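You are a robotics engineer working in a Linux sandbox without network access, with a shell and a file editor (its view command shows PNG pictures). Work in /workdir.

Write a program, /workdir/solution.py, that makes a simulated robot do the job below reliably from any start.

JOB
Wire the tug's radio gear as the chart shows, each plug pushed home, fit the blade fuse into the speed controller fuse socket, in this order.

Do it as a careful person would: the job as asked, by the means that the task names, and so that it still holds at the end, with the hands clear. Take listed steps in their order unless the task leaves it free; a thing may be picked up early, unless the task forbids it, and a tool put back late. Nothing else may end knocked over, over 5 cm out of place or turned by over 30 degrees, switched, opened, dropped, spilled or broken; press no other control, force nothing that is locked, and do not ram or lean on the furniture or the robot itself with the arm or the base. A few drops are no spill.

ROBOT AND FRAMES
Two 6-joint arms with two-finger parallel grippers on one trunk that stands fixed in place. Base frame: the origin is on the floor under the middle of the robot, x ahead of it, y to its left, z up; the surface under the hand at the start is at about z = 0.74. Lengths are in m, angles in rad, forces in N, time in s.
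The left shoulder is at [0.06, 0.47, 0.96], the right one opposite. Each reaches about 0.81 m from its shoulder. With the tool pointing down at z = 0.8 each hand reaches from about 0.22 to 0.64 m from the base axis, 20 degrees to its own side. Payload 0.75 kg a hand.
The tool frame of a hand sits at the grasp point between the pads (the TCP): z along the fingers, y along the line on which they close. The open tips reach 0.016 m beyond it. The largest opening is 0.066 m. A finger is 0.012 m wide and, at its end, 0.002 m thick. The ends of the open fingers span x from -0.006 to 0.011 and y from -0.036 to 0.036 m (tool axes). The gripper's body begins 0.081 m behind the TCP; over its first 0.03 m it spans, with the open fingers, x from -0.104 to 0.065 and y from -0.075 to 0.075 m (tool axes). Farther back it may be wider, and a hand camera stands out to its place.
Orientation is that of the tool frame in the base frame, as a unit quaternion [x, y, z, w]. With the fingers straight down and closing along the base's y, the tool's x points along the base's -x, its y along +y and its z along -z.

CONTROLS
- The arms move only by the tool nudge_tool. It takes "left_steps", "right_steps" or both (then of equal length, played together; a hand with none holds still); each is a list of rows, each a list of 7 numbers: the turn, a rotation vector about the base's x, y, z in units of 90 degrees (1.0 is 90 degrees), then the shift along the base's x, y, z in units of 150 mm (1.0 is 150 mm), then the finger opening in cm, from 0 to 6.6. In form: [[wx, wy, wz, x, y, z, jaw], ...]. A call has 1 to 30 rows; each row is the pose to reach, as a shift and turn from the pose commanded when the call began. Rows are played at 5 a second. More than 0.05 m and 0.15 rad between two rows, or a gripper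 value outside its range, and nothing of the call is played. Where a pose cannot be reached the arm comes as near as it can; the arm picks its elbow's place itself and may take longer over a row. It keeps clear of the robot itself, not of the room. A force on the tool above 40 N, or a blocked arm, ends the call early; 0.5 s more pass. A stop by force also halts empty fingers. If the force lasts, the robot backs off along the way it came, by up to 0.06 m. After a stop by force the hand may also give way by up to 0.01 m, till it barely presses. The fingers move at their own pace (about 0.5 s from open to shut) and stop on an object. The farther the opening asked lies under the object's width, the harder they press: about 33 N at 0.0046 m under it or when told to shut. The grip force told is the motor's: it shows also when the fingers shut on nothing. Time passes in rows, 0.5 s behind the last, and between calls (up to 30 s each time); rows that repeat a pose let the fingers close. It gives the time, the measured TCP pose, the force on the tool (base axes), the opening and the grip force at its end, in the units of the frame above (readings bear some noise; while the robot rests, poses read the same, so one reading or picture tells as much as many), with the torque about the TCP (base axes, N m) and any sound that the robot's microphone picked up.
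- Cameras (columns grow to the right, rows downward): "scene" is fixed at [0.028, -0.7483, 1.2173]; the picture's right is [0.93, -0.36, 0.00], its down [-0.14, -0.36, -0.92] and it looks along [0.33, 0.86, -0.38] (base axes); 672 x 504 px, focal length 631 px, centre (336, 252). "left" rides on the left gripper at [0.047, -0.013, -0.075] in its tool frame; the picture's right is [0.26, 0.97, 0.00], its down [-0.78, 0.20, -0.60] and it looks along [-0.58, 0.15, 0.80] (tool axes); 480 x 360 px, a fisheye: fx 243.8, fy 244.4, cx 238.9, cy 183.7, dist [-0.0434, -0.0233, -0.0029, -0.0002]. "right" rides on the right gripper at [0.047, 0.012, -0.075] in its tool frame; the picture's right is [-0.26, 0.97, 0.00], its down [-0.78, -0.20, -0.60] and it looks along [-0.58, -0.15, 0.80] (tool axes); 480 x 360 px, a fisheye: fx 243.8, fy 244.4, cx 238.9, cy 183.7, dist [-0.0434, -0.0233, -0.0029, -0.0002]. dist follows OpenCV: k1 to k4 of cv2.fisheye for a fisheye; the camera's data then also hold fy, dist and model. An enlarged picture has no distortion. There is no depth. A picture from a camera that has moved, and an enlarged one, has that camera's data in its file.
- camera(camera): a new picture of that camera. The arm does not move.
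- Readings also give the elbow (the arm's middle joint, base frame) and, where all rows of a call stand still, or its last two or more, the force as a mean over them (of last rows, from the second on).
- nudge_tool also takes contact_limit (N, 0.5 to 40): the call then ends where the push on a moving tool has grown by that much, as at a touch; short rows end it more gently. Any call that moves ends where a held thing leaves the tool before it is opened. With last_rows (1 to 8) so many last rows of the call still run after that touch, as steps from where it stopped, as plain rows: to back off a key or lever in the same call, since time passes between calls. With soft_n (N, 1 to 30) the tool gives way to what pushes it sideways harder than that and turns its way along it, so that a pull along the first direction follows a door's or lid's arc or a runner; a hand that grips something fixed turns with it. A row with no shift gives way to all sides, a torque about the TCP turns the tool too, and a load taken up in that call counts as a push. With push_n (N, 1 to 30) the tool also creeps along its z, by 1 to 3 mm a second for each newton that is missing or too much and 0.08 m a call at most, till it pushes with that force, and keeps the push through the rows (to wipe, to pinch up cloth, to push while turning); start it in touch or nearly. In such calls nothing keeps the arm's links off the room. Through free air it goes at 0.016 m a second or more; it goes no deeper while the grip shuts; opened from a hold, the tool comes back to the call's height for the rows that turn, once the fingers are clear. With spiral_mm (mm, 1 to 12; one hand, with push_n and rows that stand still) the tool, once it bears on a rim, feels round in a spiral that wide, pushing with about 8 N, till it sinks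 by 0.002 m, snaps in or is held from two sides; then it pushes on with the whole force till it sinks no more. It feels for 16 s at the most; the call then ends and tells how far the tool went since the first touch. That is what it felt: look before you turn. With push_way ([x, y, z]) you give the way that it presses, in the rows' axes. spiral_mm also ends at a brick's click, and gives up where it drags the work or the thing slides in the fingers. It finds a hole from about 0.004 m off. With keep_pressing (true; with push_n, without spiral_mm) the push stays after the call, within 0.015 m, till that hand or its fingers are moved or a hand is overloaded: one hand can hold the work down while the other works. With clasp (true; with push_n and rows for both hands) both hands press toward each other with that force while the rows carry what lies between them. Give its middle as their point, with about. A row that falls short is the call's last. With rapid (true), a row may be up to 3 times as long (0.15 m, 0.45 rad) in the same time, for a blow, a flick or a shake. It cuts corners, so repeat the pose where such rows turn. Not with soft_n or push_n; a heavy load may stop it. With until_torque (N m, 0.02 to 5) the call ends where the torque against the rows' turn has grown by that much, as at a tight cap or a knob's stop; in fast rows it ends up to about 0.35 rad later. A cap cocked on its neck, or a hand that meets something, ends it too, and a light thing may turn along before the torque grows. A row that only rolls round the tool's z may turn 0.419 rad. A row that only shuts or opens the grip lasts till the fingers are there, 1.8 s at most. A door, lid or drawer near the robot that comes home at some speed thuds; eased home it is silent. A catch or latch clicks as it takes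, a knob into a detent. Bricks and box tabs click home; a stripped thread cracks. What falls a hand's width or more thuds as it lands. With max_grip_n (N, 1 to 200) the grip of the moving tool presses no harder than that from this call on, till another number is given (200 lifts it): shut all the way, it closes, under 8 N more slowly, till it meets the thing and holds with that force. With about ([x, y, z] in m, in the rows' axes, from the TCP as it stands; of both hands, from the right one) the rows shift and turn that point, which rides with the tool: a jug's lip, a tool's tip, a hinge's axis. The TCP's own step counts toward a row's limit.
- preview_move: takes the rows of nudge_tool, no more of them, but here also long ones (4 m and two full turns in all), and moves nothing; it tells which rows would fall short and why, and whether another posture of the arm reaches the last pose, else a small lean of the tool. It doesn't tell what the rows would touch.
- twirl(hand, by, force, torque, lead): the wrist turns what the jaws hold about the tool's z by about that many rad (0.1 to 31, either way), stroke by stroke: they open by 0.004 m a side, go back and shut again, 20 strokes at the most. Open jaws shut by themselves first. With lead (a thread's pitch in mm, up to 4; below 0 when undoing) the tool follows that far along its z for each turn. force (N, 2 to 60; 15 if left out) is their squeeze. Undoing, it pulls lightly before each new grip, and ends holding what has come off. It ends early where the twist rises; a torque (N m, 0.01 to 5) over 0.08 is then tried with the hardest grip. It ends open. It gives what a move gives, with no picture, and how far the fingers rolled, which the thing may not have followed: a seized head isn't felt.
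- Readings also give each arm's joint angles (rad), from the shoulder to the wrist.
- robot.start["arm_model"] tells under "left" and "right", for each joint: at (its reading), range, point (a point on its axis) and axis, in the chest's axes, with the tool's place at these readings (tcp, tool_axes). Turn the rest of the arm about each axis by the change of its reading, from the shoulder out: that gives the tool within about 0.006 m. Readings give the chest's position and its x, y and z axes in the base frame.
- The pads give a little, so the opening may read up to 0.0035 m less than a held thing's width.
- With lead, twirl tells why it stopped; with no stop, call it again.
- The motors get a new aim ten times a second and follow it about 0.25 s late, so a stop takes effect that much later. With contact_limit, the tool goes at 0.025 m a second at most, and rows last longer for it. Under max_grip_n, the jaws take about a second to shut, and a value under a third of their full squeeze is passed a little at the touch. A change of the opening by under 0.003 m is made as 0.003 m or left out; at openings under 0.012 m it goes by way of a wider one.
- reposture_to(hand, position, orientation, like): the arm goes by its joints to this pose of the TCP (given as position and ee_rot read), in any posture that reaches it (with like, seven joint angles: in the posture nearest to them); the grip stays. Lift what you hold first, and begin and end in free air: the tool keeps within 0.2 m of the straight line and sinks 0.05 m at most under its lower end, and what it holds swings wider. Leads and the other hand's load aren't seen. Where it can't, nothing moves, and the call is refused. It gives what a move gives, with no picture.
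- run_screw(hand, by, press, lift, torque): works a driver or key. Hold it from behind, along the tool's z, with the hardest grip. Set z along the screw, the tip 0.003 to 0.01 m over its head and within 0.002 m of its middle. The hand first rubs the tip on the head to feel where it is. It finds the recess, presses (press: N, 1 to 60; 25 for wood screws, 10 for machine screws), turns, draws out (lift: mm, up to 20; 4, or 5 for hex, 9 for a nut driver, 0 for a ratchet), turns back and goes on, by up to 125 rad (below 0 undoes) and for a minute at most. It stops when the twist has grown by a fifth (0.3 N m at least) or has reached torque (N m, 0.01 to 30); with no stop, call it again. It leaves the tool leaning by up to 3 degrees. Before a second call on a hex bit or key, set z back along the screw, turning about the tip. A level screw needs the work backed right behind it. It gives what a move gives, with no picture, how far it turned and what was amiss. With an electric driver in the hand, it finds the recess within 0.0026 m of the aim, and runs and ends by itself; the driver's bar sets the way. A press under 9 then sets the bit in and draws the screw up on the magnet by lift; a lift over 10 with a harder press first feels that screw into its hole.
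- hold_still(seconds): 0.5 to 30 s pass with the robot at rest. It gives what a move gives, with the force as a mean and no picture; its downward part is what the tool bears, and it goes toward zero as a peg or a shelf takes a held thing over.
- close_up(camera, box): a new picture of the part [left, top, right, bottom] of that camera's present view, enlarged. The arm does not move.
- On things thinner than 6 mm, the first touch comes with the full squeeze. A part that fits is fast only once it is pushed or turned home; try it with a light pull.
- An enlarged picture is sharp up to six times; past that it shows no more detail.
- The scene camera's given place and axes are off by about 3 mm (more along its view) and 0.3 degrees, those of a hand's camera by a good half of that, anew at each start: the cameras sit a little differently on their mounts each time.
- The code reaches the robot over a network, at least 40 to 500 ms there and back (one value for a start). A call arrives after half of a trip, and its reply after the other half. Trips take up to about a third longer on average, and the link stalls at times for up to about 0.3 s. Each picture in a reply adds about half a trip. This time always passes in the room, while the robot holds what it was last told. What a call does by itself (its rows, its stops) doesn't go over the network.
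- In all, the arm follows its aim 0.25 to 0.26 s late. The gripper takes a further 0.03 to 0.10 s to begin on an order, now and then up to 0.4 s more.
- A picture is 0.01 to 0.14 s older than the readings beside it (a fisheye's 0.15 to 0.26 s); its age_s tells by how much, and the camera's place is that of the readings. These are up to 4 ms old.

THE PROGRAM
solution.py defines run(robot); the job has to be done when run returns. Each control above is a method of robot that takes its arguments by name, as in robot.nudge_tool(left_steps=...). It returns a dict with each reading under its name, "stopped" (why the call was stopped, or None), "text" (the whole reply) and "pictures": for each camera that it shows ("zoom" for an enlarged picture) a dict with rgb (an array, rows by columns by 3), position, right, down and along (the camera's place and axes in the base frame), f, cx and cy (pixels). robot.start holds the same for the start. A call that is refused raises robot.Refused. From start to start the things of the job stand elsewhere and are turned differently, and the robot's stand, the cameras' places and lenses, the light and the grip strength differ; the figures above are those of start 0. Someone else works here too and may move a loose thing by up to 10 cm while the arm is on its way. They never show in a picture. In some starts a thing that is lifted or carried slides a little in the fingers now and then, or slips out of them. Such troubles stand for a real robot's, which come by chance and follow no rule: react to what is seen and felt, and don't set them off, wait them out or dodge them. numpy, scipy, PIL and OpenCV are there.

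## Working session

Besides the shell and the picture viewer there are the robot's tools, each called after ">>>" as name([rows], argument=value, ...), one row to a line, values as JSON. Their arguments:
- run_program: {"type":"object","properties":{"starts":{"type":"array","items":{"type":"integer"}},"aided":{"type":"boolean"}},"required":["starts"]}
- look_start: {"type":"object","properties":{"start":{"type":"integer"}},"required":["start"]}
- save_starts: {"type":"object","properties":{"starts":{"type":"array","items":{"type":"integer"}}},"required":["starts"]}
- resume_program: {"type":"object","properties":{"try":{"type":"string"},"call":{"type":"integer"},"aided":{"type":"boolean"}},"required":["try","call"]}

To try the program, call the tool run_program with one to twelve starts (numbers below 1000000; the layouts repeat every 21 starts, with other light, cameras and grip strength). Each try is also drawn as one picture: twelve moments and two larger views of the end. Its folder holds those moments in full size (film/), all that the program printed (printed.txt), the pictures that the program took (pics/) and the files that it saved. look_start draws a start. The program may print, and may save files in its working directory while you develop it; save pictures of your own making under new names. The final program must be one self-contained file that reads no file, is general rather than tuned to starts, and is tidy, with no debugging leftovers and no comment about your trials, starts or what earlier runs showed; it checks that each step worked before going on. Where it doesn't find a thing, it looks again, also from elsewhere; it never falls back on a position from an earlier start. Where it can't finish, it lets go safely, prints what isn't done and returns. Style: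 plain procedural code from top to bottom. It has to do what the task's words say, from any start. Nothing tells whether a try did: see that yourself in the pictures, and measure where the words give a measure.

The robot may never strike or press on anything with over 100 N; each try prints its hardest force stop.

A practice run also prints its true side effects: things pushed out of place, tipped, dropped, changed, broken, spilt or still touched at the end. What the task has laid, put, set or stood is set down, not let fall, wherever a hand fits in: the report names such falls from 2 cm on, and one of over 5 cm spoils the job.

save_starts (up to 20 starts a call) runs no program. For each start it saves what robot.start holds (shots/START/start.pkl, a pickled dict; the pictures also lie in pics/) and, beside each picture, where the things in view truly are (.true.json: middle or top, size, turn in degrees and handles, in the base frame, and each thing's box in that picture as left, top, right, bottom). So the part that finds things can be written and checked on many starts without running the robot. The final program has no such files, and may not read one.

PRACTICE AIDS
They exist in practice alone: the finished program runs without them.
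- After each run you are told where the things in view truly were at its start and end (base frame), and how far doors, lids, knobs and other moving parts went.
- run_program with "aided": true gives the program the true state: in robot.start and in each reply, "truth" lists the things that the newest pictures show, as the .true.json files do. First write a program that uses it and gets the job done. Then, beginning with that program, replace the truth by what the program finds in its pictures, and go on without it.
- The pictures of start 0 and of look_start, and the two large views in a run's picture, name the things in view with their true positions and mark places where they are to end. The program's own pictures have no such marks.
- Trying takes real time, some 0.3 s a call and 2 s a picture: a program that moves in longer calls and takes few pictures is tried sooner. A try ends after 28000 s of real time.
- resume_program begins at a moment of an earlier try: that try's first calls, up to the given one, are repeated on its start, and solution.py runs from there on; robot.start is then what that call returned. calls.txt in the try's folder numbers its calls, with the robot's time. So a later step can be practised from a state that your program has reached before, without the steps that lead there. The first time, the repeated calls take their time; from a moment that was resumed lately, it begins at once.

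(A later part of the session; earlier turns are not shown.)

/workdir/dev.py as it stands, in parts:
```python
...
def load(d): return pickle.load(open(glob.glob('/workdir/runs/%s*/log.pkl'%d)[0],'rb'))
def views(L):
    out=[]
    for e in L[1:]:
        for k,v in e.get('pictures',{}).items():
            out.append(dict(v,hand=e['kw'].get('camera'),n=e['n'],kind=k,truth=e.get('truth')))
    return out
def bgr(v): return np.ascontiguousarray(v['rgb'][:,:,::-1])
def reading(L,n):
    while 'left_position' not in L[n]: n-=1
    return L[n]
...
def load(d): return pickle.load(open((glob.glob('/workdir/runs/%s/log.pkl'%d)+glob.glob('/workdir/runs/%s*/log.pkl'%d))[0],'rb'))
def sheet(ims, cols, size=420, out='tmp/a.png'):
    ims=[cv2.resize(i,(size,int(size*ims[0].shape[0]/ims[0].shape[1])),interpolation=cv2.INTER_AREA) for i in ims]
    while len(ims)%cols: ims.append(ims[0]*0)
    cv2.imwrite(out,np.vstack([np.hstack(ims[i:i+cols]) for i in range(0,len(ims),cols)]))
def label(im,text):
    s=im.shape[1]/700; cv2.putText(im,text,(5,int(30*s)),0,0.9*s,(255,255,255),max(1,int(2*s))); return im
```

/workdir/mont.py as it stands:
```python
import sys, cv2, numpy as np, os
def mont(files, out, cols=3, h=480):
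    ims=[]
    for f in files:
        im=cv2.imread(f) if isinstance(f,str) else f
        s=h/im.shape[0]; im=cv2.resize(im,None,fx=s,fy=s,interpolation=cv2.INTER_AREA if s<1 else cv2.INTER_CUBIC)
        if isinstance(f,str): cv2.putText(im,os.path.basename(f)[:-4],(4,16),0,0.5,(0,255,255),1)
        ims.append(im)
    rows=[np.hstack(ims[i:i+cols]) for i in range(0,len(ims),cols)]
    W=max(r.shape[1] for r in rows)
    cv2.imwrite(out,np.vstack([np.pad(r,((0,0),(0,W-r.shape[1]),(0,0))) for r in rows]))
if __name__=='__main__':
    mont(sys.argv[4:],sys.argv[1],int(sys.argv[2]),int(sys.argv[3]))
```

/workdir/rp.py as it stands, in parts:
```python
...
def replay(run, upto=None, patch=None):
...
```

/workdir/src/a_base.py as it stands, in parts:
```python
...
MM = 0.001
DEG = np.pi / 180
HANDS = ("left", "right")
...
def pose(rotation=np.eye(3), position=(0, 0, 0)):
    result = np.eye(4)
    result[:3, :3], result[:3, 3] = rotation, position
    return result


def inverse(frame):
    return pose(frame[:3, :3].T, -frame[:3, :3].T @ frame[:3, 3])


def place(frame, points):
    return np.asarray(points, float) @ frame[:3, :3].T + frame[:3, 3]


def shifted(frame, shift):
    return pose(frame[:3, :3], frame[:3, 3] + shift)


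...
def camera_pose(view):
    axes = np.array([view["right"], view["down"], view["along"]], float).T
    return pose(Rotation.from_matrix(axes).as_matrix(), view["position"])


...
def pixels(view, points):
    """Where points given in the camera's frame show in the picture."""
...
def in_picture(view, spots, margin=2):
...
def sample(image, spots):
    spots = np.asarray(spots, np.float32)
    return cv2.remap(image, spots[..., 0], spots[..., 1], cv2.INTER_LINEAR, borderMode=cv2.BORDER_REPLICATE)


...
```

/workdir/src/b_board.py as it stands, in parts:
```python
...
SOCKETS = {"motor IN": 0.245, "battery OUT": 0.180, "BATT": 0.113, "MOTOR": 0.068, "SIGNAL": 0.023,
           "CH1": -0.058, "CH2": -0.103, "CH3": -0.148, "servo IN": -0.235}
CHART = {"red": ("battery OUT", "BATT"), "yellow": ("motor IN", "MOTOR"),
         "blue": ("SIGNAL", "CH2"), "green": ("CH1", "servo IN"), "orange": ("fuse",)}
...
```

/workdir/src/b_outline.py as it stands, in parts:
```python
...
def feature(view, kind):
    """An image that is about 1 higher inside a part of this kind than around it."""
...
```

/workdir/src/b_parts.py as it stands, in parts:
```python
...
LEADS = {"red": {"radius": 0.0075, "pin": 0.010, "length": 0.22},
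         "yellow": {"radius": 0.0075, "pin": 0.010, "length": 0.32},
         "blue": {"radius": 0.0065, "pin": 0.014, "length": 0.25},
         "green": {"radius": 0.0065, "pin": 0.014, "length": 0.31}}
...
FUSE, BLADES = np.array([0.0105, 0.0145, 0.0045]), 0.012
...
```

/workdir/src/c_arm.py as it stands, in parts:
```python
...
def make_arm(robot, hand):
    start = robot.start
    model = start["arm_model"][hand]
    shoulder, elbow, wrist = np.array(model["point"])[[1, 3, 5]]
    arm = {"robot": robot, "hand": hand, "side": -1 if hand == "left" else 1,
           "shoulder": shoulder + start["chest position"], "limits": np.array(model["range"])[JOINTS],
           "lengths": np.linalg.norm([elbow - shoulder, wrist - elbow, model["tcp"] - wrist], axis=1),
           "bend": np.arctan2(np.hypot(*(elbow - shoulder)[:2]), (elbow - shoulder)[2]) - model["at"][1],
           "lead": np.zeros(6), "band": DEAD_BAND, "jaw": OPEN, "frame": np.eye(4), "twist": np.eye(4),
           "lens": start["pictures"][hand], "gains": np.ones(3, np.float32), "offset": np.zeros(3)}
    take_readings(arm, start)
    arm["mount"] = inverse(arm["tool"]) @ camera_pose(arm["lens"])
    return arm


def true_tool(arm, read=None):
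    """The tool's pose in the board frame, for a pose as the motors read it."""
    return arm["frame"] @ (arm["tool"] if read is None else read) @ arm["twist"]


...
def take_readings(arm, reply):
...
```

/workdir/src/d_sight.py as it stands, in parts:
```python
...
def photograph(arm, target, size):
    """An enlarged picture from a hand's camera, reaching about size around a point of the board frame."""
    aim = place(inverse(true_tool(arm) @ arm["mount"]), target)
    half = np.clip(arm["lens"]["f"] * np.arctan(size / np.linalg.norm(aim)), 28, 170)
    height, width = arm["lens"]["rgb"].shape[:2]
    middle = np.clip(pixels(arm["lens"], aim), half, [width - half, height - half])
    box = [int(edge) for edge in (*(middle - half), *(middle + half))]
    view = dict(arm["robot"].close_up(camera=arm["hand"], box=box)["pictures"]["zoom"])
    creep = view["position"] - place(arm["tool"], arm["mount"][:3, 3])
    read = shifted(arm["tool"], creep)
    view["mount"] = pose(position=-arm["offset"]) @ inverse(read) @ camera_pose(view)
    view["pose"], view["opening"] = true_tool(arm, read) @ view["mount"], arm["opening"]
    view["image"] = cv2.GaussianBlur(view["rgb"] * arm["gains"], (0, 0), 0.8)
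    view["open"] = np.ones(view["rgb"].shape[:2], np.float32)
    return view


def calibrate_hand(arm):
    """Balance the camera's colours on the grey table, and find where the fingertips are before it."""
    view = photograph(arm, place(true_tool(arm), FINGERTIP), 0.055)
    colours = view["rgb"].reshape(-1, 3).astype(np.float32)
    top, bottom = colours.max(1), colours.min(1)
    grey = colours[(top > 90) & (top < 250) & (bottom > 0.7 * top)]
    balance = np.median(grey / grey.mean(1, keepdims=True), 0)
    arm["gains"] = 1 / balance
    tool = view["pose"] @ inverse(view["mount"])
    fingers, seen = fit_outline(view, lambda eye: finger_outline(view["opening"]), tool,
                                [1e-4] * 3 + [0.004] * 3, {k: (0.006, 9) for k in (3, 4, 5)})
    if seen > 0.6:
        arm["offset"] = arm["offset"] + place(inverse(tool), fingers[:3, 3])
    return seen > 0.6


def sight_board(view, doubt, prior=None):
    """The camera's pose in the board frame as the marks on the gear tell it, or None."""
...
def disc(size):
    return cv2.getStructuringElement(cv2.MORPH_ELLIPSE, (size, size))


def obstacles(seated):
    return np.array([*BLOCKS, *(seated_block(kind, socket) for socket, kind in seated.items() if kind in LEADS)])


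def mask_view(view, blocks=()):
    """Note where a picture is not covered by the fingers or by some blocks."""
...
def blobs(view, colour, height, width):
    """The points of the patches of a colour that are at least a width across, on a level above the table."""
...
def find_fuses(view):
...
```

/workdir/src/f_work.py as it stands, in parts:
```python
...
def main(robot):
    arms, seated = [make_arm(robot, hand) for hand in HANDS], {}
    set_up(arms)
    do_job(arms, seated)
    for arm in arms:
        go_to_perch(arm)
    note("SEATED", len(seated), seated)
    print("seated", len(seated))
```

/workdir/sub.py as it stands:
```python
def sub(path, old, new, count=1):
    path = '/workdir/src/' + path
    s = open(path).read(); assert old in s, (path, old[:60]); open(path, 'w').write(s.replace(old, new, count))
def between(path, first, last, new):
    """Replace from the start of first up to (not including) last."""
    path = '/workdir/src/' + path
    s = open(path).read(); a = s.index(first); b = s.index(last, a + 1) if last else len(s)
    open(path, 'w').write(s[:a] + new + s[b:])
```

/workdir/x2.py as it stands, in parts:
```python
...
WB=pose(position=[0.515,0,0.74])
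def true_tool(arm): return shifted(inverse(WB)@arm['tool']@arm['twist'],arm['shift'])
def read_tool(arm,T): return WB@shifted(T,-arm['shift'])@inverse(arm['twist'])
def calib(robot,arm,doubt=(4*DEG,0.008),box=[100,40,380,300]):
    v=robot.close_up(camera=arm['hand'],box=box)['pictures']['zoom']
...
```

```bash
cd /workdir; python3 - <<'E'
from sub import *
sub('d_sight.py','''    creep = view["position"] - place(arm["tool"], arm["mount"][:3, 3])
    read = shifted(arm["tool"], creep)
    view["mount"] = pose(position=-arm["offset"]) @ inverse(read) @ camera_pose(view)
    view["pose"], view["opening"] = true_tool(arm, read) @ view["mount"], arm["opening"]
''','''    view["mount"], view["opening"] = arm["mount"], arm["opening"]
    view["pose"] = true_tool(arm) @ arm["mount"]
''')
sub('d_sight.py','''        arm["offset"] = arm["offset"] + place(inverse(tool), fingers[:3, 3])''','''        arm["mount"] = shifted(arm["mount"], -place(inverse(tool), fingers[:3, 3]))''')
sub('c_arm.py',''', "offset": np.zeros(3)}''','}')
sub('c_arm.py','''def true_tool(arm, read=None):
    """The tool's pose in the board frame, for a pose as the motors read it."""
    return arm["frame"] @ (arm["tool"] if read is None else read) @ arm["twist"]''','''def true_tool(arm):
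    """The tool's pose in the board frame, for the pose that the motors read."""
    return arm["frame"] @ arm["tool"] @ arm["twist"]''')
E
grep -n 'offset"\]\|"mount"\]' src/*.py | cut -c1-150; ./ev 029_start4 130; grep -n "^\[\(49[0-9]\|5[0-9][0-9]\)\]" runs/029_start4/notes.txt | grep -v "land " | cut -c1-170 | head -50
```

```text
src/c_arm.py:25:    arm["mount"] = inverse(arm["tool"]) @ camera_pose(arm["lens"])
src/d_sight.py:11:    aim = place(inverse(true_tool(arm) @ arm["mount"]), target)
src/d_sight.py:17:    view["mount"], view["opening"] = arm["mount"], arm["opening"]
src/d_sight.py:18:    view["pose"] = true_tool(arm) @ arm["mount"]
src/d_sight.py:32:    tool = view["pose"] @ inverse(view["mount"])
src/d_sight.py:36:        arm["mount"] = shifted(arm["mount"], -place(inverse(tool), fingers[:3, 3]))
src/d_sight.py:52:    believed, tool = view["pose"] @ inverse(view["mount"]), camera @ inverse(view["mount"])
src/d_sight.py:85:    fingers = place(inverse(view["mount"]), finger_corners(view["opening"], [-0.001, 0.07]))
src/f_work.py:28:        move_through(arm, [pose(axes, [x, y, z] - axes @ arm["mount"][:3, 3])], 0.04)
src/f_work.py:189:    tool = view["pose"] @ inverse(view["mount"])
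src/f_work.py:218:    aside = home[:3, :3] @ Y * np.sign(arm["mount"][1, 3]) * (0 if kind == "orange" else 0.005)
[18] MOVE left orange [-0.0356 -0.0173] [0.015 0.34 ] -6.3 
[40] MOVE right blue [-0.0694 -0.2068] CH2 -2.5 
[87] MOVE left red [-0.1428  0.2403] battery OUT -2.1 
[131] MOVE left blue [-0.0748  0.071 ] SIGNAL -8.1 
[177]    <177> stopped in row 2 (left hand): the force on the tool passed its limit at 40 N (the readings are from after the stop)
[178] RESULT blue SIGNAL False
[228] RESULT blue SIGNAL False
[268] MOVE left red [-0.1767  0.0055] BATT -4.8 
[316] MOVE left yellow [-0.2473  0.2815] motor IN 1.6 
[362] MOVE left cable [-0.1016  0.0967] [-0.185  0.04 ] 1.8 
[380] MOVE left cable [-0.1646  0.1005] [-0.235 -0.035] 0.549 
[398] MOVE left yellow [-0.2641  0.0088] MOTOR -4.2 
[454] MOVE right green [-0.0501 -0.2386] CH1 0.5544 
[501] MOVE right green [-0.2409  0.0063] servo IN -3.8 
[596] SEATED 8 {'servo IN': 'green', 'CH2': 'blue', 'battery OUT': 'red', 'SIGNAL': 'blue', 'BATT': 'red', 'motor IN': 'yellow', '
real 996 s
519:[490]   push 10.2 0.0 [-2.5  0.3  0.6] [-19. -10.  -6.]
520:[491]   push 11.5 0.0 [-1.9  0.   1. ] [-12.  -2.  -1.]
521:[492]   push 11.5 0.0 [-1.5 -0.1  0.7] [-24. -13.   5.]
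522:[493]    <493> None ['heard: snap']
523:[493]   push 12.8 0.0 [ 2.4 -0.2  0.6] [-23. -13.   1.]
524:[495] RESULT green CH1 True
525:[495]     truth-est [-2.5  0.5  1.2] at [-12. -57.  42.] tilt 90 est 89.2
528:[501] inspect CH1 -0.2 0.96
529:[501] fuses []
530:[501] SURVEY set() [('green', [-241.0, 6.0], 58)]
531:[501] MOVE right green [-0.2409  0.0063] servo IN -3.8 
533:[503] again [-1.6  0.4 -4.1] [-0.   1.2 -0.9] 0.002 0.9747
534:[503] grip 0.8117 pitch 12 inset 11.0 open 0.025 lean 0.0
536:[505] again [-0.8  1.6  1.1] [-0.      0.4242  0.2015] 0.0031 0.9747
539:[507] down [ 0.8  0.1 -2.7]
540:[508] shut 0.0118
544:[512]   held [-0.      0.7845  0.0142] [ 2.8 -0.3 -0.9] 0.8608
545:[513]   socket [-2.   1.3  0.8] 0.9931
546:[513]     truth-est [-1.3  0.4 -0.2] at [ -45. -231.   39.] tilt 90 est 89.1
552:[519]   held [-0.     -0.3954  0.1244] [ 0.2222  0.0098 -0.5647] 0.8734
553:[520]   socket [-0.0404  0.167   0.1991] 0.9306
554:[520]     truth-est [-1.5  1.1  1.1] at [ -36. -235.   41.] tilt 90 est 90.1
560:[526]   held [-0.     -0.2539 -0.033 ] [ 0.1669 -0.1268 -0.1005] 0.8481
561:[527]   socket [ 0.401  -0.4993 -0.1454] 0.8819
562:[527]     truth-est [-1.8  0.9  1.1] at [ -36. -235.   42.] tilt 90 est 90.3
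565:[529] ENTER green servo IN roll 0.0 pitch 12.1
567:[531]   push 0 0.0 [-11.3   0.9   0.8] [ 3.  4. -6.]
568:[532]   push 0 0.0 [-10.7  -0.6   0.4] [-9. -6.  3.]
569:[533]   push 0 0.0 [-10.5  -0.3   0.3] [-13.  -8.   4.]
570:[534]   push 1.2 0.0 [-9.5 -0.2  0.4] [-16. -10.   4.]
571:[535]   push 1.2 0.0 [-9.2 -0.1  0.4] [-13.  -7.   6.]
572:[536]   push 2.5 0.0 [-7.9 -0.4  0.5] [-17.  -8.   5.]
573:[537]   push 2.5 0.0 [-7.4 -0.4  0.5] [-18. -10.   5.]
574:[538]   push 3.8 0.0 [-4.8 -0.2  0. ] [-15.  -8.   4.]
575:[539]   push 3.2 0.0 [-4.1 -0.3  0.3] [-18. -10.   5.]
576:[540]   push 3.2 0.0 [-3.3  0.2  0.1] [-16.  -8.   7.]
577:[541]   push 3.2 0.0 [-3.2  0.   0.1] [-20.  -9.   5.]
578:[542]   push 4.5 0.0 [-2.7  0.2  0.2] [-21. -10.   6.]
579:[543]   push 4.5 0.0 [-2.6  0.1 -0.1] [-25. -13.   7.]
580:[544]   push 5.8 0.0 [-2.3  0.3 -0.2] [-24. -12.   6.]
581:[545]   push 7.0 0.0 [-2.3  0.1  0.1] [-24.  -9.  -2.]
582:[546]   push 8.2 0.0 [-2.   0.3  0.3] [-8.  2. -4.]
583:[547]   push 9.5 0.0 [-1.8  0.2  0.1] [-12.  -1.   2.]
584:[548]    <548> None ['heard: snap']
585:[548]   push 10.8 0.0 [1.8 0.  0.3] [-26. -10.   3.]
586:[550] RESULT green servo IN True
587:[550]     truth-est [-1.8  0.9  1.1] at [ -12. -234.   42.] tilt 91 est 89.8
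590:[556] inspect servo IN 0.1 0.96
591:[557] inspect CH2 -0.2 0.99
592:[558] inspect battery OUT -0.1 1.0
```

```bash
cd /workdir; tail -42 runs/029_start4/notes.txt | grep -v "land " | cut -c1-150; cat > t19.py <<'E'
from dev import *
L=load('029_start4')
V=[v for v in views(L) if v['n']>553 and v['hand']=='left' and L[v['n']]['kw']['box'][2]-L[v['n']]['kw']['box'][0]>150]
sheet([label(bgr(v),str(v['n'])) for v in V[:4]],2,600)
E
./py t19.py
```

```text
[558] inspect battery OUT -0.1 1.0
[559] inspect SIGNAL -0.3 0.95
[560] inspect BATT 0.3 0.59
[561] inspect motor IN 0.2 1.0
[562] inspect MOTOR -0.0 1.0
[563] inspect CH1 -0.3 0.98
[563] fuses []
[563] SURVEY set() []
[567] fuses []
[567] SURVEY set() []
[571] fuses []
[571] SURVEY set() []
[575] fuses []
[575] SURVEY set() []
[579] fuses []
[579] SURVEY set() []
[583] fuses []
[583] SURVEY set() []
[587] fuses []
[587] SURVEY set() []
[591] fuses []
[591] SURVEY set() []
[596] fuses []
[596] SURVEY set() []
[596] SEATED 8 {'servo IN': 'green', 'CH2': 'blue', 'battery OUT': 'red', 'SIGNAL': 'blue', 'BATT': 'red', 'motor IN': 'yellow', 'MOTOR': 'yellow', 'C
real 996 s
```

View /workdir/tmp/a.png

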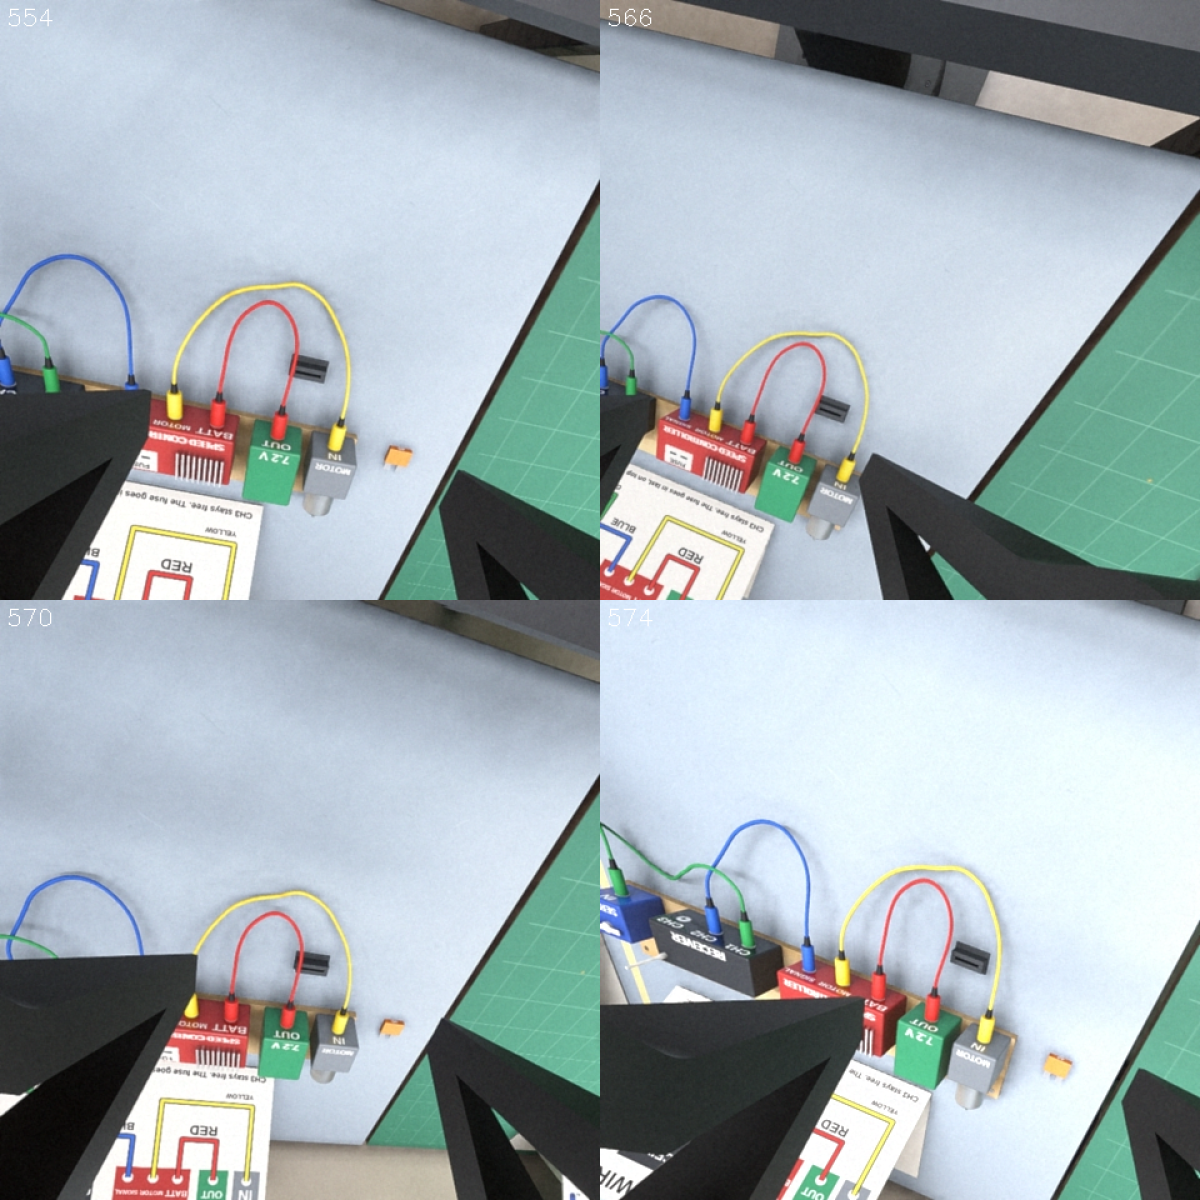

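```bash
cd /workdir; cat > hand.py <<'E'
"""Rebuild the arms of a logged run after set_up, and views by hand."""
from dev import *
import rp, dev
def arms_of(run, upto=19):
    arms=[]
    def patch(G):
        old=G['make_arm']
        def mk(r,h):
            a=old(r,h); arms.append(a); return a
        G['make_arm']=mk
    rp.replay(run,upto,patch)
    for a in arms:
        if 'offset' in a: a['mount']=shifted(a['mount'],-a.pop('offset'))
    return {a['hand']:a for a in arms}
def view_at(arm,L,n):
    take_readings(arm,reading(L,n))
    class R:
        def close_up(s,**k): return L[n]
    arm['robot']=R()
    return photograph(arm,np.zeros(3),0.03)
def survey_at(arm,L,n,seated={}):
    view=view_at(arm,L,n); camera=sight_board(view,(1.5*DEG,0.003))
    view["arm"], view["fix"] = arm, np.eye(4) if camera is None else camera @ inverse(view["pose"])
    view["pose"] = view["fix"] @ view["pose"]; view['ok']=camera is not None
    return mask_view(view, obstacles(seated))
dev.note=note=lambda *a: None
E
cat > t19.py <<'E'
from hand import *
run='029_start4'
L=load(run); A=arms_of(run); a=A['left']; ims=[]
for n in (554,570,574):
    v=survey_at(a,L,n)
    print(n,v['ok'],[(len(p),p.mean(0)) for p in blobs(v,'orange',FUSE[2],0.01)],[(f[0][:3,3],f[1]) for f in find_fuses(v)])
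    c=pixels(v,place(inverse(v['pose']),[0.024,0.332,0.005])).astype(int)
    sl=np.s_[c[1]-25:c[1]+25,c[0]-25:c[0]+25]
    ims+=[bgr(v)[sl],cv2.cvtColor((feature(v,'orange')[sl]*255).astype(np.uint8),cv2.COLOR_GRAY2BGR)]
    p=v['image'][c[1],c[0]]; print(v['rgb'][c[1],c[0]],p,a['gains'],(p.max()-p.min())/(p.max()+8),cv2.cvtColor(v['image'],cv2.COLOR_RGB2HSV)[c[1],c[0]])
sheet([cv2.resize(i,(300,300),interpolation=0) for i in ims],6,250)
E
./py t19.py
```

```text
554 True [(349, array([0.0196, 0.3322, 0.0045]))] []
[255 196 107] [271.6103 195.6556 100.8066] [1.0654 1.0047 0.9399] 0.61086345 [ 33.3186   0.6289 271.6103]
570 True [] []
[255 201 118] [271.3791 202.7787 111.5847] [1.0654 1.0047 0.9399] 0.5719627 [ 34.2417   0.5888 271.3791]
574 True [] []
[253 216 120] [270.6909 219.4365 114.0694] [1.0654 1.0047 0.9399] 0.56199 [ 40.365    0.5786 270.6909]
```

View /workdir/tmp/a.png

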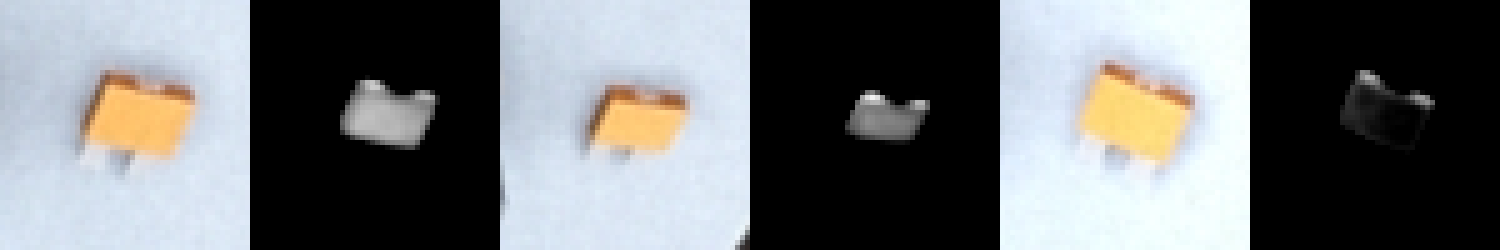

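```bash
cd /workdir; cat > t20.py <<'E'
from hand import *
import os
rows=[]
for run in sorted(os.listdir('runs')):
    if not run.startswith(('027','029')): continue
    L=load(run)
    class R: start=L[0]
    A={h:make_arm(R,h) for h in HANDS}
    for h,n in (('left',5),('right',9)):
        v=[v for v in views(L) if v['hand']==h][0]
        colours = v["rgb"].reshape(-1, 3).astype(np.float32)
        top, bottom = colours.max(1), colours.min(1)
        grey = colours[(top > 90) & (top < 250) & (bottom > 0.7 * top)]
        A[h]['gains']=1/np.median(grey / grey.mean(1, keepdims=True), 0)
    out={h:[] for h in HANDS}
    for v in views(L)[:260]:
        t=[t for t in v['truth'] or [] if t['name']=='blade fuse']
        if not t or t[0]['centre'][2]>0.75: continue
        c=pixels(v,place(inverse(camera_pose(v)),t[0]['centre']))
        if not in_picture(v,c,30): continue
        d=np.linalg.norm(v['position']-np.array(t[0]['centre'])); r=int(v['f']*0.035/d)
        c=c.astype(int); p=cv2.GaussianBlur(v['rgb'],(0,0),0.8)[max(c[1]-r,0):c[1]+r,max(c[0]-r,0):c[0]+r]; q=(p*A[v['hand']]['gains']).astype(np.float32)
        hsv=cv2.cvtColor(q,cv2.COLOR_RGB2HSV); m=((hsv[...,0]>18)&(hsv[...,0]<46)&(hsv[...,1]>0.25)).astype(np.uint8)
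        m=cv2.erode(m,disc(max(3,int(v['f']*0.009/d)|1)))>0
        if m.sum()<3: continue
        s=(q.max(2)-q.min(2))/(q.max(2)+8)
        out[v['hand']].append([v['n'],np.median(p[m][:,0]),np.median(hsv[m][:,0]),np.median(s[m])])
    for h in HANDS:
        o=np.array(out[h])
        if len(o): print(run,h,len(o),'R',o[:,1].min(),o[:,1].max(),'hue',o[:,2].min().round(),o[:,2].max().round(),'sat',o[:,3].min().round(2),o[:,3].max().round(2),'worst',o[np.argmax(o[:,2])].round(2),o[np.argmin(o[:,3])].round(2))
E
./py t20.py
```

```text
027_start0 left 30 R 135.0 226.0 hue 24.0 28.0 sat 0.74 0.88 worst [  3.   199.    28.12   0.86] [ 21.   158.    23.92   0.74]
027_start12 left 30 R 129.0 254.0 hue 26.0 29.0 sat 0.77 0.88 worst [  7.   225.    29.43   0.78] [405.   234.    26.84   0.77]
027_start2 left 28 R 122.0 228.0 hue 23.0 29.0 sat 0.68 0.88 worst [  5.   208.    29.21   0.88] [ 20.   169.    23.18   0.68]
029_start1 left 54 R 181.0 255.0 hue 26.0 29.0 sat 0.77 0.92 worst [239.   253.    28.78   0.77] [239.   253.    28.78   0.77]
029_start13 left 28 R 201.0 254.0 hue 23.0 29.0 sat 0.65 0.82 worst [ 17.   254.    29.39   0.82] [ 23.   201.    22.55   0.65]
029_start17 left 4 R 233.0 254.0 hue 27.0 28.0 sat 0.83 0.86 worst [  5.   254.    27.96   0.84] [ 15.   245.    27.41   0.83]
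029_start17 right 50 R 139.0 243.0 hue 20.0 39.0 sat 0.4 0.91 worst [ 38.   223.    38.96   0.4 ] [ 38.   223.    38.96   0.4 ]
029_start18 left 28 R 143.0 255.0 hue 23.0 30.0 sat 0.76 0.87 worst [ 89.   255.    30.02   0.78] [ 86.   252.    28.26   0.76]
029_start18 right 1 R 246.0 246.0 hue 28.0 28.0 sat 0.83 0.83 worst [ 11.   246.    28.21   0.83] [ 11.   246.    28.21   0.83]
029_start3 left 76 R 113.0 237.0 hue 23.0 28.0 sat 0.73 0.93 worst [755.   229.    28.38   0.93] [ 85.   175.    22.93   0.73]
029_start3 right 13 R 144.0 234.0 hue 27.0 36.0 sat 0.58 0.91 worst [392.   147.    36.19   0.62] [388.   144.    34.     0.58]
029_start4 left 24 R 130.0 254.0 hue 22.0 40.0 sat 0.55 0.85 worst [574.   254.    39.88   0.55] [574.   254.    39.88   0.55]
029_start4 right 5 R 253.0 255.0 hue 29.0 37.0 sat 0.7 0.86 worst [ 17.   254.    36.57   0.7 ] [ 17.   254.    36.57   0.7 ]
029_start5 left 55 R 140.0 228.0 hue 25.0 30.0 sat 0.61 0.9 worst [563.   228.    29.8    0.89] [549.   146.    25.32   0.61]
029_start8 left 37 R 136.0 254.0 hue 24.0 30.0 sat 0.52 0.93 worst [614.   254.    30.25   0.73] [  3.   240.    25.86   0.52]
029_start8 right 2 R 200.0 236.0 hue 29.0 30.0 sat 0.87 0.89 worst [622.   236.    29.87   0.87] [622.   236.    29.87   0.87]
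```

```bash
cd /workdir; ./ev 029_start3 130 | head -60; grep "SURVEY\|fuses" runs/029_start3/notes.txt | head -12 | cut -c1-330; ls runs/029_start3 runs/029_start3/film
```

```text
[18] MOVE left red [-0.131   0.1666] battery OUT -2.1 
[72] MOVE left red [-0.1619 -0.0016] BATT -4.3 
[123] MOVE right blue [-0.047  -0.2679] CH2 0.4078 
[171]    <171> stopped in row 2 (right hand): the force on the tool passed its limit at 40 N (the readings are from after the stop
[172] RESULT blue CH2 False
[217]    <217> stopped in row 2 (right hand): the force on the tool passed its limit at 40 N (the readings are from after the stop
[218] RESULT blue CH2 False
[259] MOVE left blue [-0.0954  0.0538] SIGNAL -8.1 
[318] MOVE right green [-0.1733 -0.2901] servo IN 1.1 
[374] MOVE right yellow [-0.1293 -0.2402] MOTOR -0.2497 
[431] MOVE right green [-0.182   0.0367] CH1 -4.7 
[488] MOVE left yellow [-0.221   0.0065] motor IN 5.9 
[520]    <520> stopped in row 6 (left hand): the arm was blocked; the commanded pose is now the measured one []
[520] LOST 0.0134
[533] inspect motor IN 3.0 0.0
[535] MOVE left yellow [-0.1878  0.0564] motor IN 5.3 
[539] NOT TAKEN gone
[544] inspect motor IN 3.0 0.0
[546] MOVE left cable [-0.1271  0.0712] [-0.21   0.115] -4.4 
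[551] NOT TAKEN gone
[557] MOVE left cable [-0.1289  0.064 ] [-0.21   0.115] -4.4 
[574] MOVE left cable [-0.169  0.108] [-0.21  0.04] -4.2 
[594] MOVE left cable [-0.1832  0.0401] [-0.21   0.115] -4.0 
[598] NOT TAKEN gone
[603] MOVE left yellow [-0.2413  0.0335] motor IN 7.4 
[607] grip 1.7 pitch 20 inset 6.0 open 0.027 lean -10.0
[674] inspect battery OUT 1.0 0.9
[675] inspect BATT 0.4 0.48
[679] inspect MOTOR 1.7 0.25
[685] inspect MOTOR 2.2 0.22
[690] inspect MOTOR 2.1 0.31
[695] inspect MOTOR 2.3 0.32
[702] MOVE right yellow [-0.0673 -0.4138] [-0.11   0.065] 4.3 
[704] NOT TAKEN gone
[735] MOVE left cable [-0.0302  0.0621] [-0.135  0.24 ] 2.7 
[788] SEATED 7 {'motor IN': 'yellow', 'battery OUT': 'red', 'BATT': 'red', 'CH2': 'blue', 'SIGNAL': 'blue', 'servo IN': 'green', '
real 1684 s
[17] fuses [([-32.0, 78.0, 3.0], np.float64(0.94), 0.144)]
[18] SURVEY {'yellow'} [('yellow', [-244.0, 102.0], 104), ('red', [-131.0, 167.0], 91), ('green', [-175.0, 64.0], 98), ('red', [-128.0, -97.0], -89), ('green', [-171.0, -290.0], -84), ('yellow', [-128.0, -240.0], -78), ('blue', [-88.0, 23.0], 98), ('blue', [-47.0, -268.0], -80), ('orange', [-32.0, 78.0], 90)]
[72] fuses [([-32.0, 77.0, 3.0], np.float64(0.94), 0.142)]
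[72] SURVEY set() [('yellow', [-245.0, 102.0], 105), ('green', [-176.0, 65.0], 91), ('green', [-172.0, -290.0], -84), ('yellow', [-129.0, -240.0], -78), ('red', [-162.0, -2.0], -103), ('blue', [-89.0, 23.0], 98), ('blue', [-47.0, -268.0], -80), ('orange', [-32.0, 77.0], 90)]
[122] fuses [([-32.0, 78.0, 3.0], np.float64(0.94), 0.135)]
[123] SURVEY {'yellow'} [('yellow', [-245.0, 102.0], 105), ('green', [-176.0, 64.0], 91), ('green', [-172.0, -290.0], -84), ('yellow', [-129.0, -240.0], -78), ('blue', [-89.0, 23.0], 99), ('blue', [-47.0, -268.0], -80), ('orange', [-32.0, 78.0], 90)]
[259] fuses [([-32.0, 78.0, 3.0], np.float64(0.93), 0.136)]
[259] SURVEY set() [('yellow', [-245.0, 102.0], 104), ('green', [-178.0, 64.0], 91), ('yellow', [-129.0, -240.0], -78), ('green', [-174.0, -290.0], -84), ('blue', [-95.0, 54.0], 27), ('orange', [-32.0, 78.0], 90)]
[317] fuses [([-32.0, 78.0, 3.0], np.float64(0.94), 0.136)]
[318] SURVEY {'yellow'} [('yellow', [-245.0, 102.0], 105), ('green', [-178.0, 64.0], 91), ('yellow', [-129.0, -240.0], -78), ('green', [-173.0, -290.0], -84), ('orange', [-32.0, 78.0], 90)]
[374] fuses [([-32.0, 78.0, 3.0], np.float64(0.95), 0.137)]
[374] SURVEY set() [('yellow', [-245.0, 102.0], 105), ('yellow', [-129.0, -240.0], -78), ('green', [-182.0, 37.0], 99), ('orange', [-32.0, 78.0], 90)]
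runs/029_start3:
calls.txt
film
film.png
log.pkl
notes.txt
pics
printed.txt
solution.py

runs/029_start3/film:
00_0s.png
01_54s.png
02_89s.png
03_146s.png
04_203s.png
05_314s.png
06_434s.png
07_633s.png
08_743s.png
09_920s.png
10_1076s.png
11_1295s.png
```

```bash
cd /workdir; ls shots | tr '\n' ' '; cat > t21.py <<'E'
from dev import *
ims=[]
YO={1:.1,5:.05,7:-.05,10:-.05,11:-.05,19:-.05,8:-.1,17:-.1}
for s in range(21):
    S=pickle.load(open('shots/%d/start.pkl'%s,'rb')); v=S['pictures']['scene']
    g=np.stack(np.meshgrid(np.arange(0.05,-0.33,-MM),np.arange(0.42,-0.42,-MM),[0.743],indexing='ij'),-1)[:,:,0]+[0.515,YO.get(s,0),0]
    im=sample(bgr(v),pixels(v,place(inverse(camera_pose(v)),g)))
    for c in LEADS:
        for i in range(0,380,2):
            for j in range(0,840,2):
                pass
        a,b=(SOCKETS[k] for k in CHART[c]); d=0.44*np.sqrt(LEADS[c]['length']**2-(a-b)**2)-0.03
        cv2.ellipse(im,(int((0.42-(a+b)/2)/MM),120),(int(abs(a-b)/2/MM),int(d/MM)),0,0,180,(255,255,255),1)
    ims.append(label(im,str(s)))
sheet(ims,3,640)
E
./py t21.py
```

```text
0 1 10 11 12 13 14 15 16 17 18 19 2 20 21 22 23 3 4 5 6 7 8 9 
```

View /workdir/tmp/a.png

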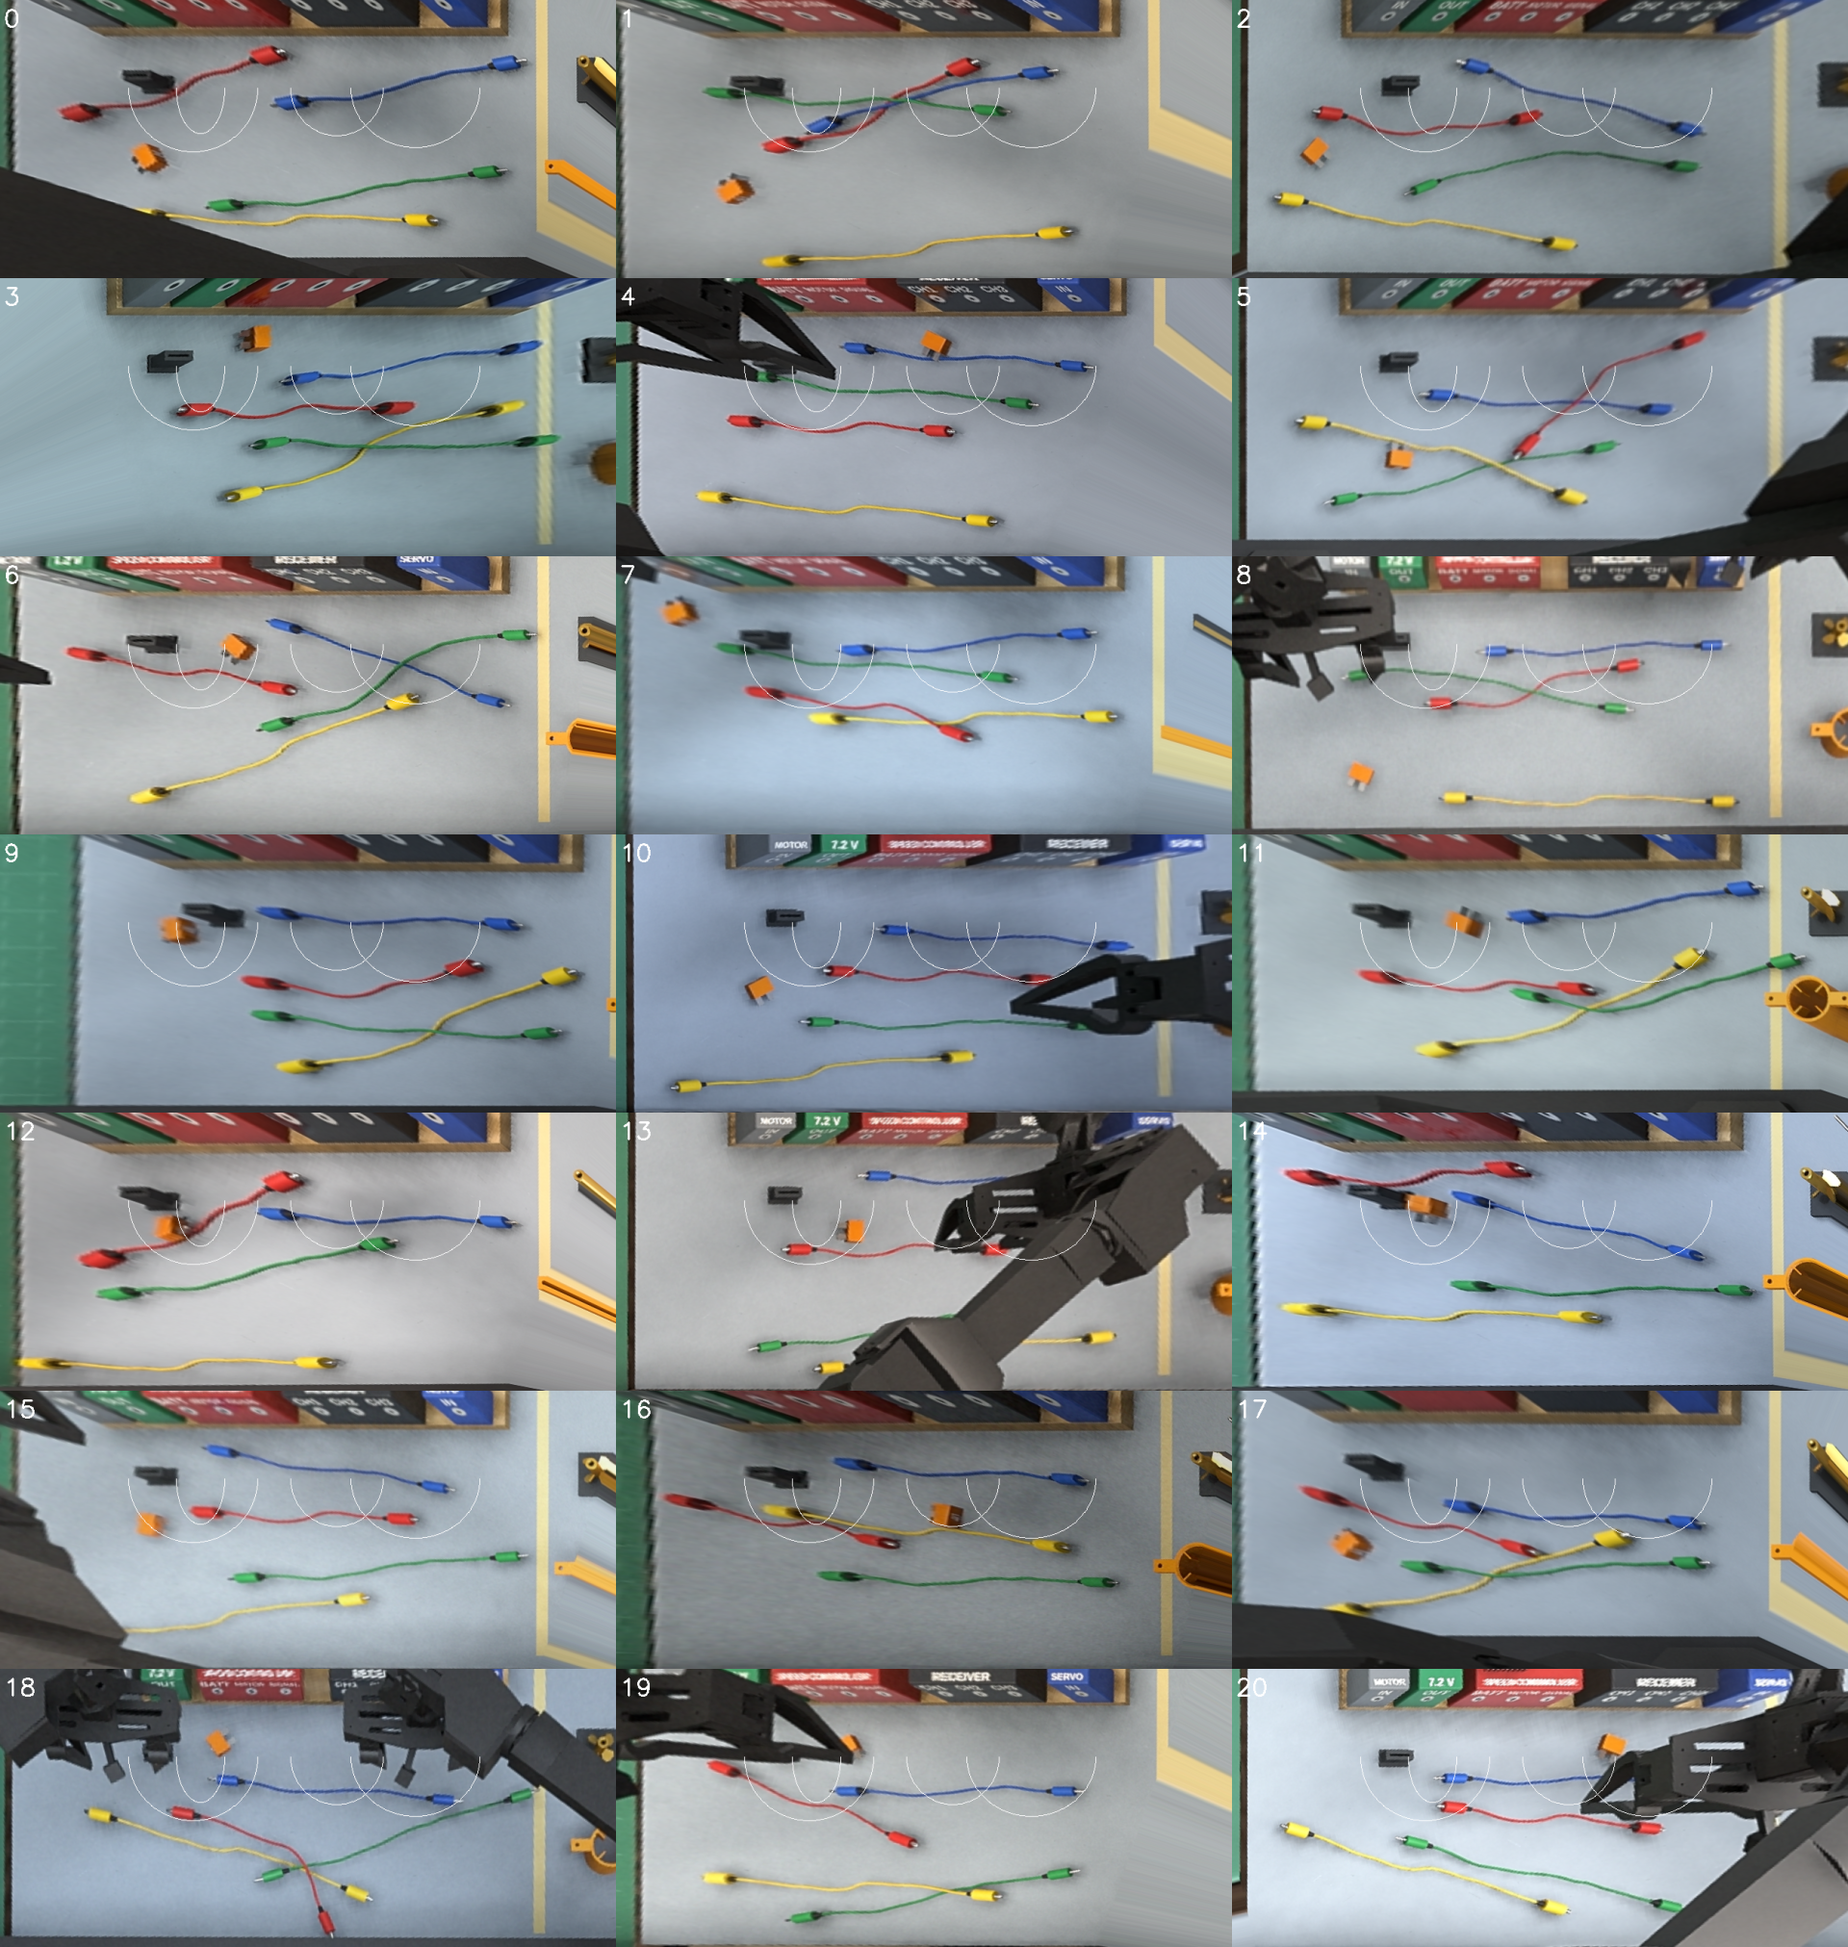

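```bash
cd /workdir; cat > surv.py <<'E'
"""surv.py RUN first last: the surveys of a run, seen from above (both hands side by side)"""
from hand import *
run=sys.argv[1]; first,last=int(sys.argv[2]),int(sys.argv[3]); size=int(sys.argv[4]) if len(sys.argv)>4 else 640
L=load(run); A=arms_of(run); ims=[]
def wide(n): return n<len(L) and L[n]['name']=='close_up' and L[n]['kw']['box'][2]-L[n]['kw']['box'][0]>150
g=np.stack(np.meshgrid(np.arange(0.08,-0.35,-MM),np.arange(0.42,-0.42,-MM),[0.003],indexing='ij'),-1)[:,:,0]
for n in range(first,min(last,len(L))):
    if wide(n) and wide(n+1) and L[n]['kw']['camera']=='left' and L[n+1]['kw']['camera']=='right':
        vs=[survey_at(A[h],L,n+k) for k,h in enumerate(HANDS)]; im=[];ok=[]
        for v in vs:
            sp=pixels(v,place(inverse(v['pose']),g)); im.append(sample(bgr(v),sp)); ok.append((sample(mask_view(v)['open'],sp)*in_picture(v,sp))>0.5)
        left=ok[0]&((g[...,1]>0)|~ok[1])
        ims.append(label(np.where(left[...,None],im[0],im[1]),str(n)))
sheet(ims,3 if size<700 else 2,size)
E
./py surv.py 029_start3 250 700
```

```text
(no output)
```

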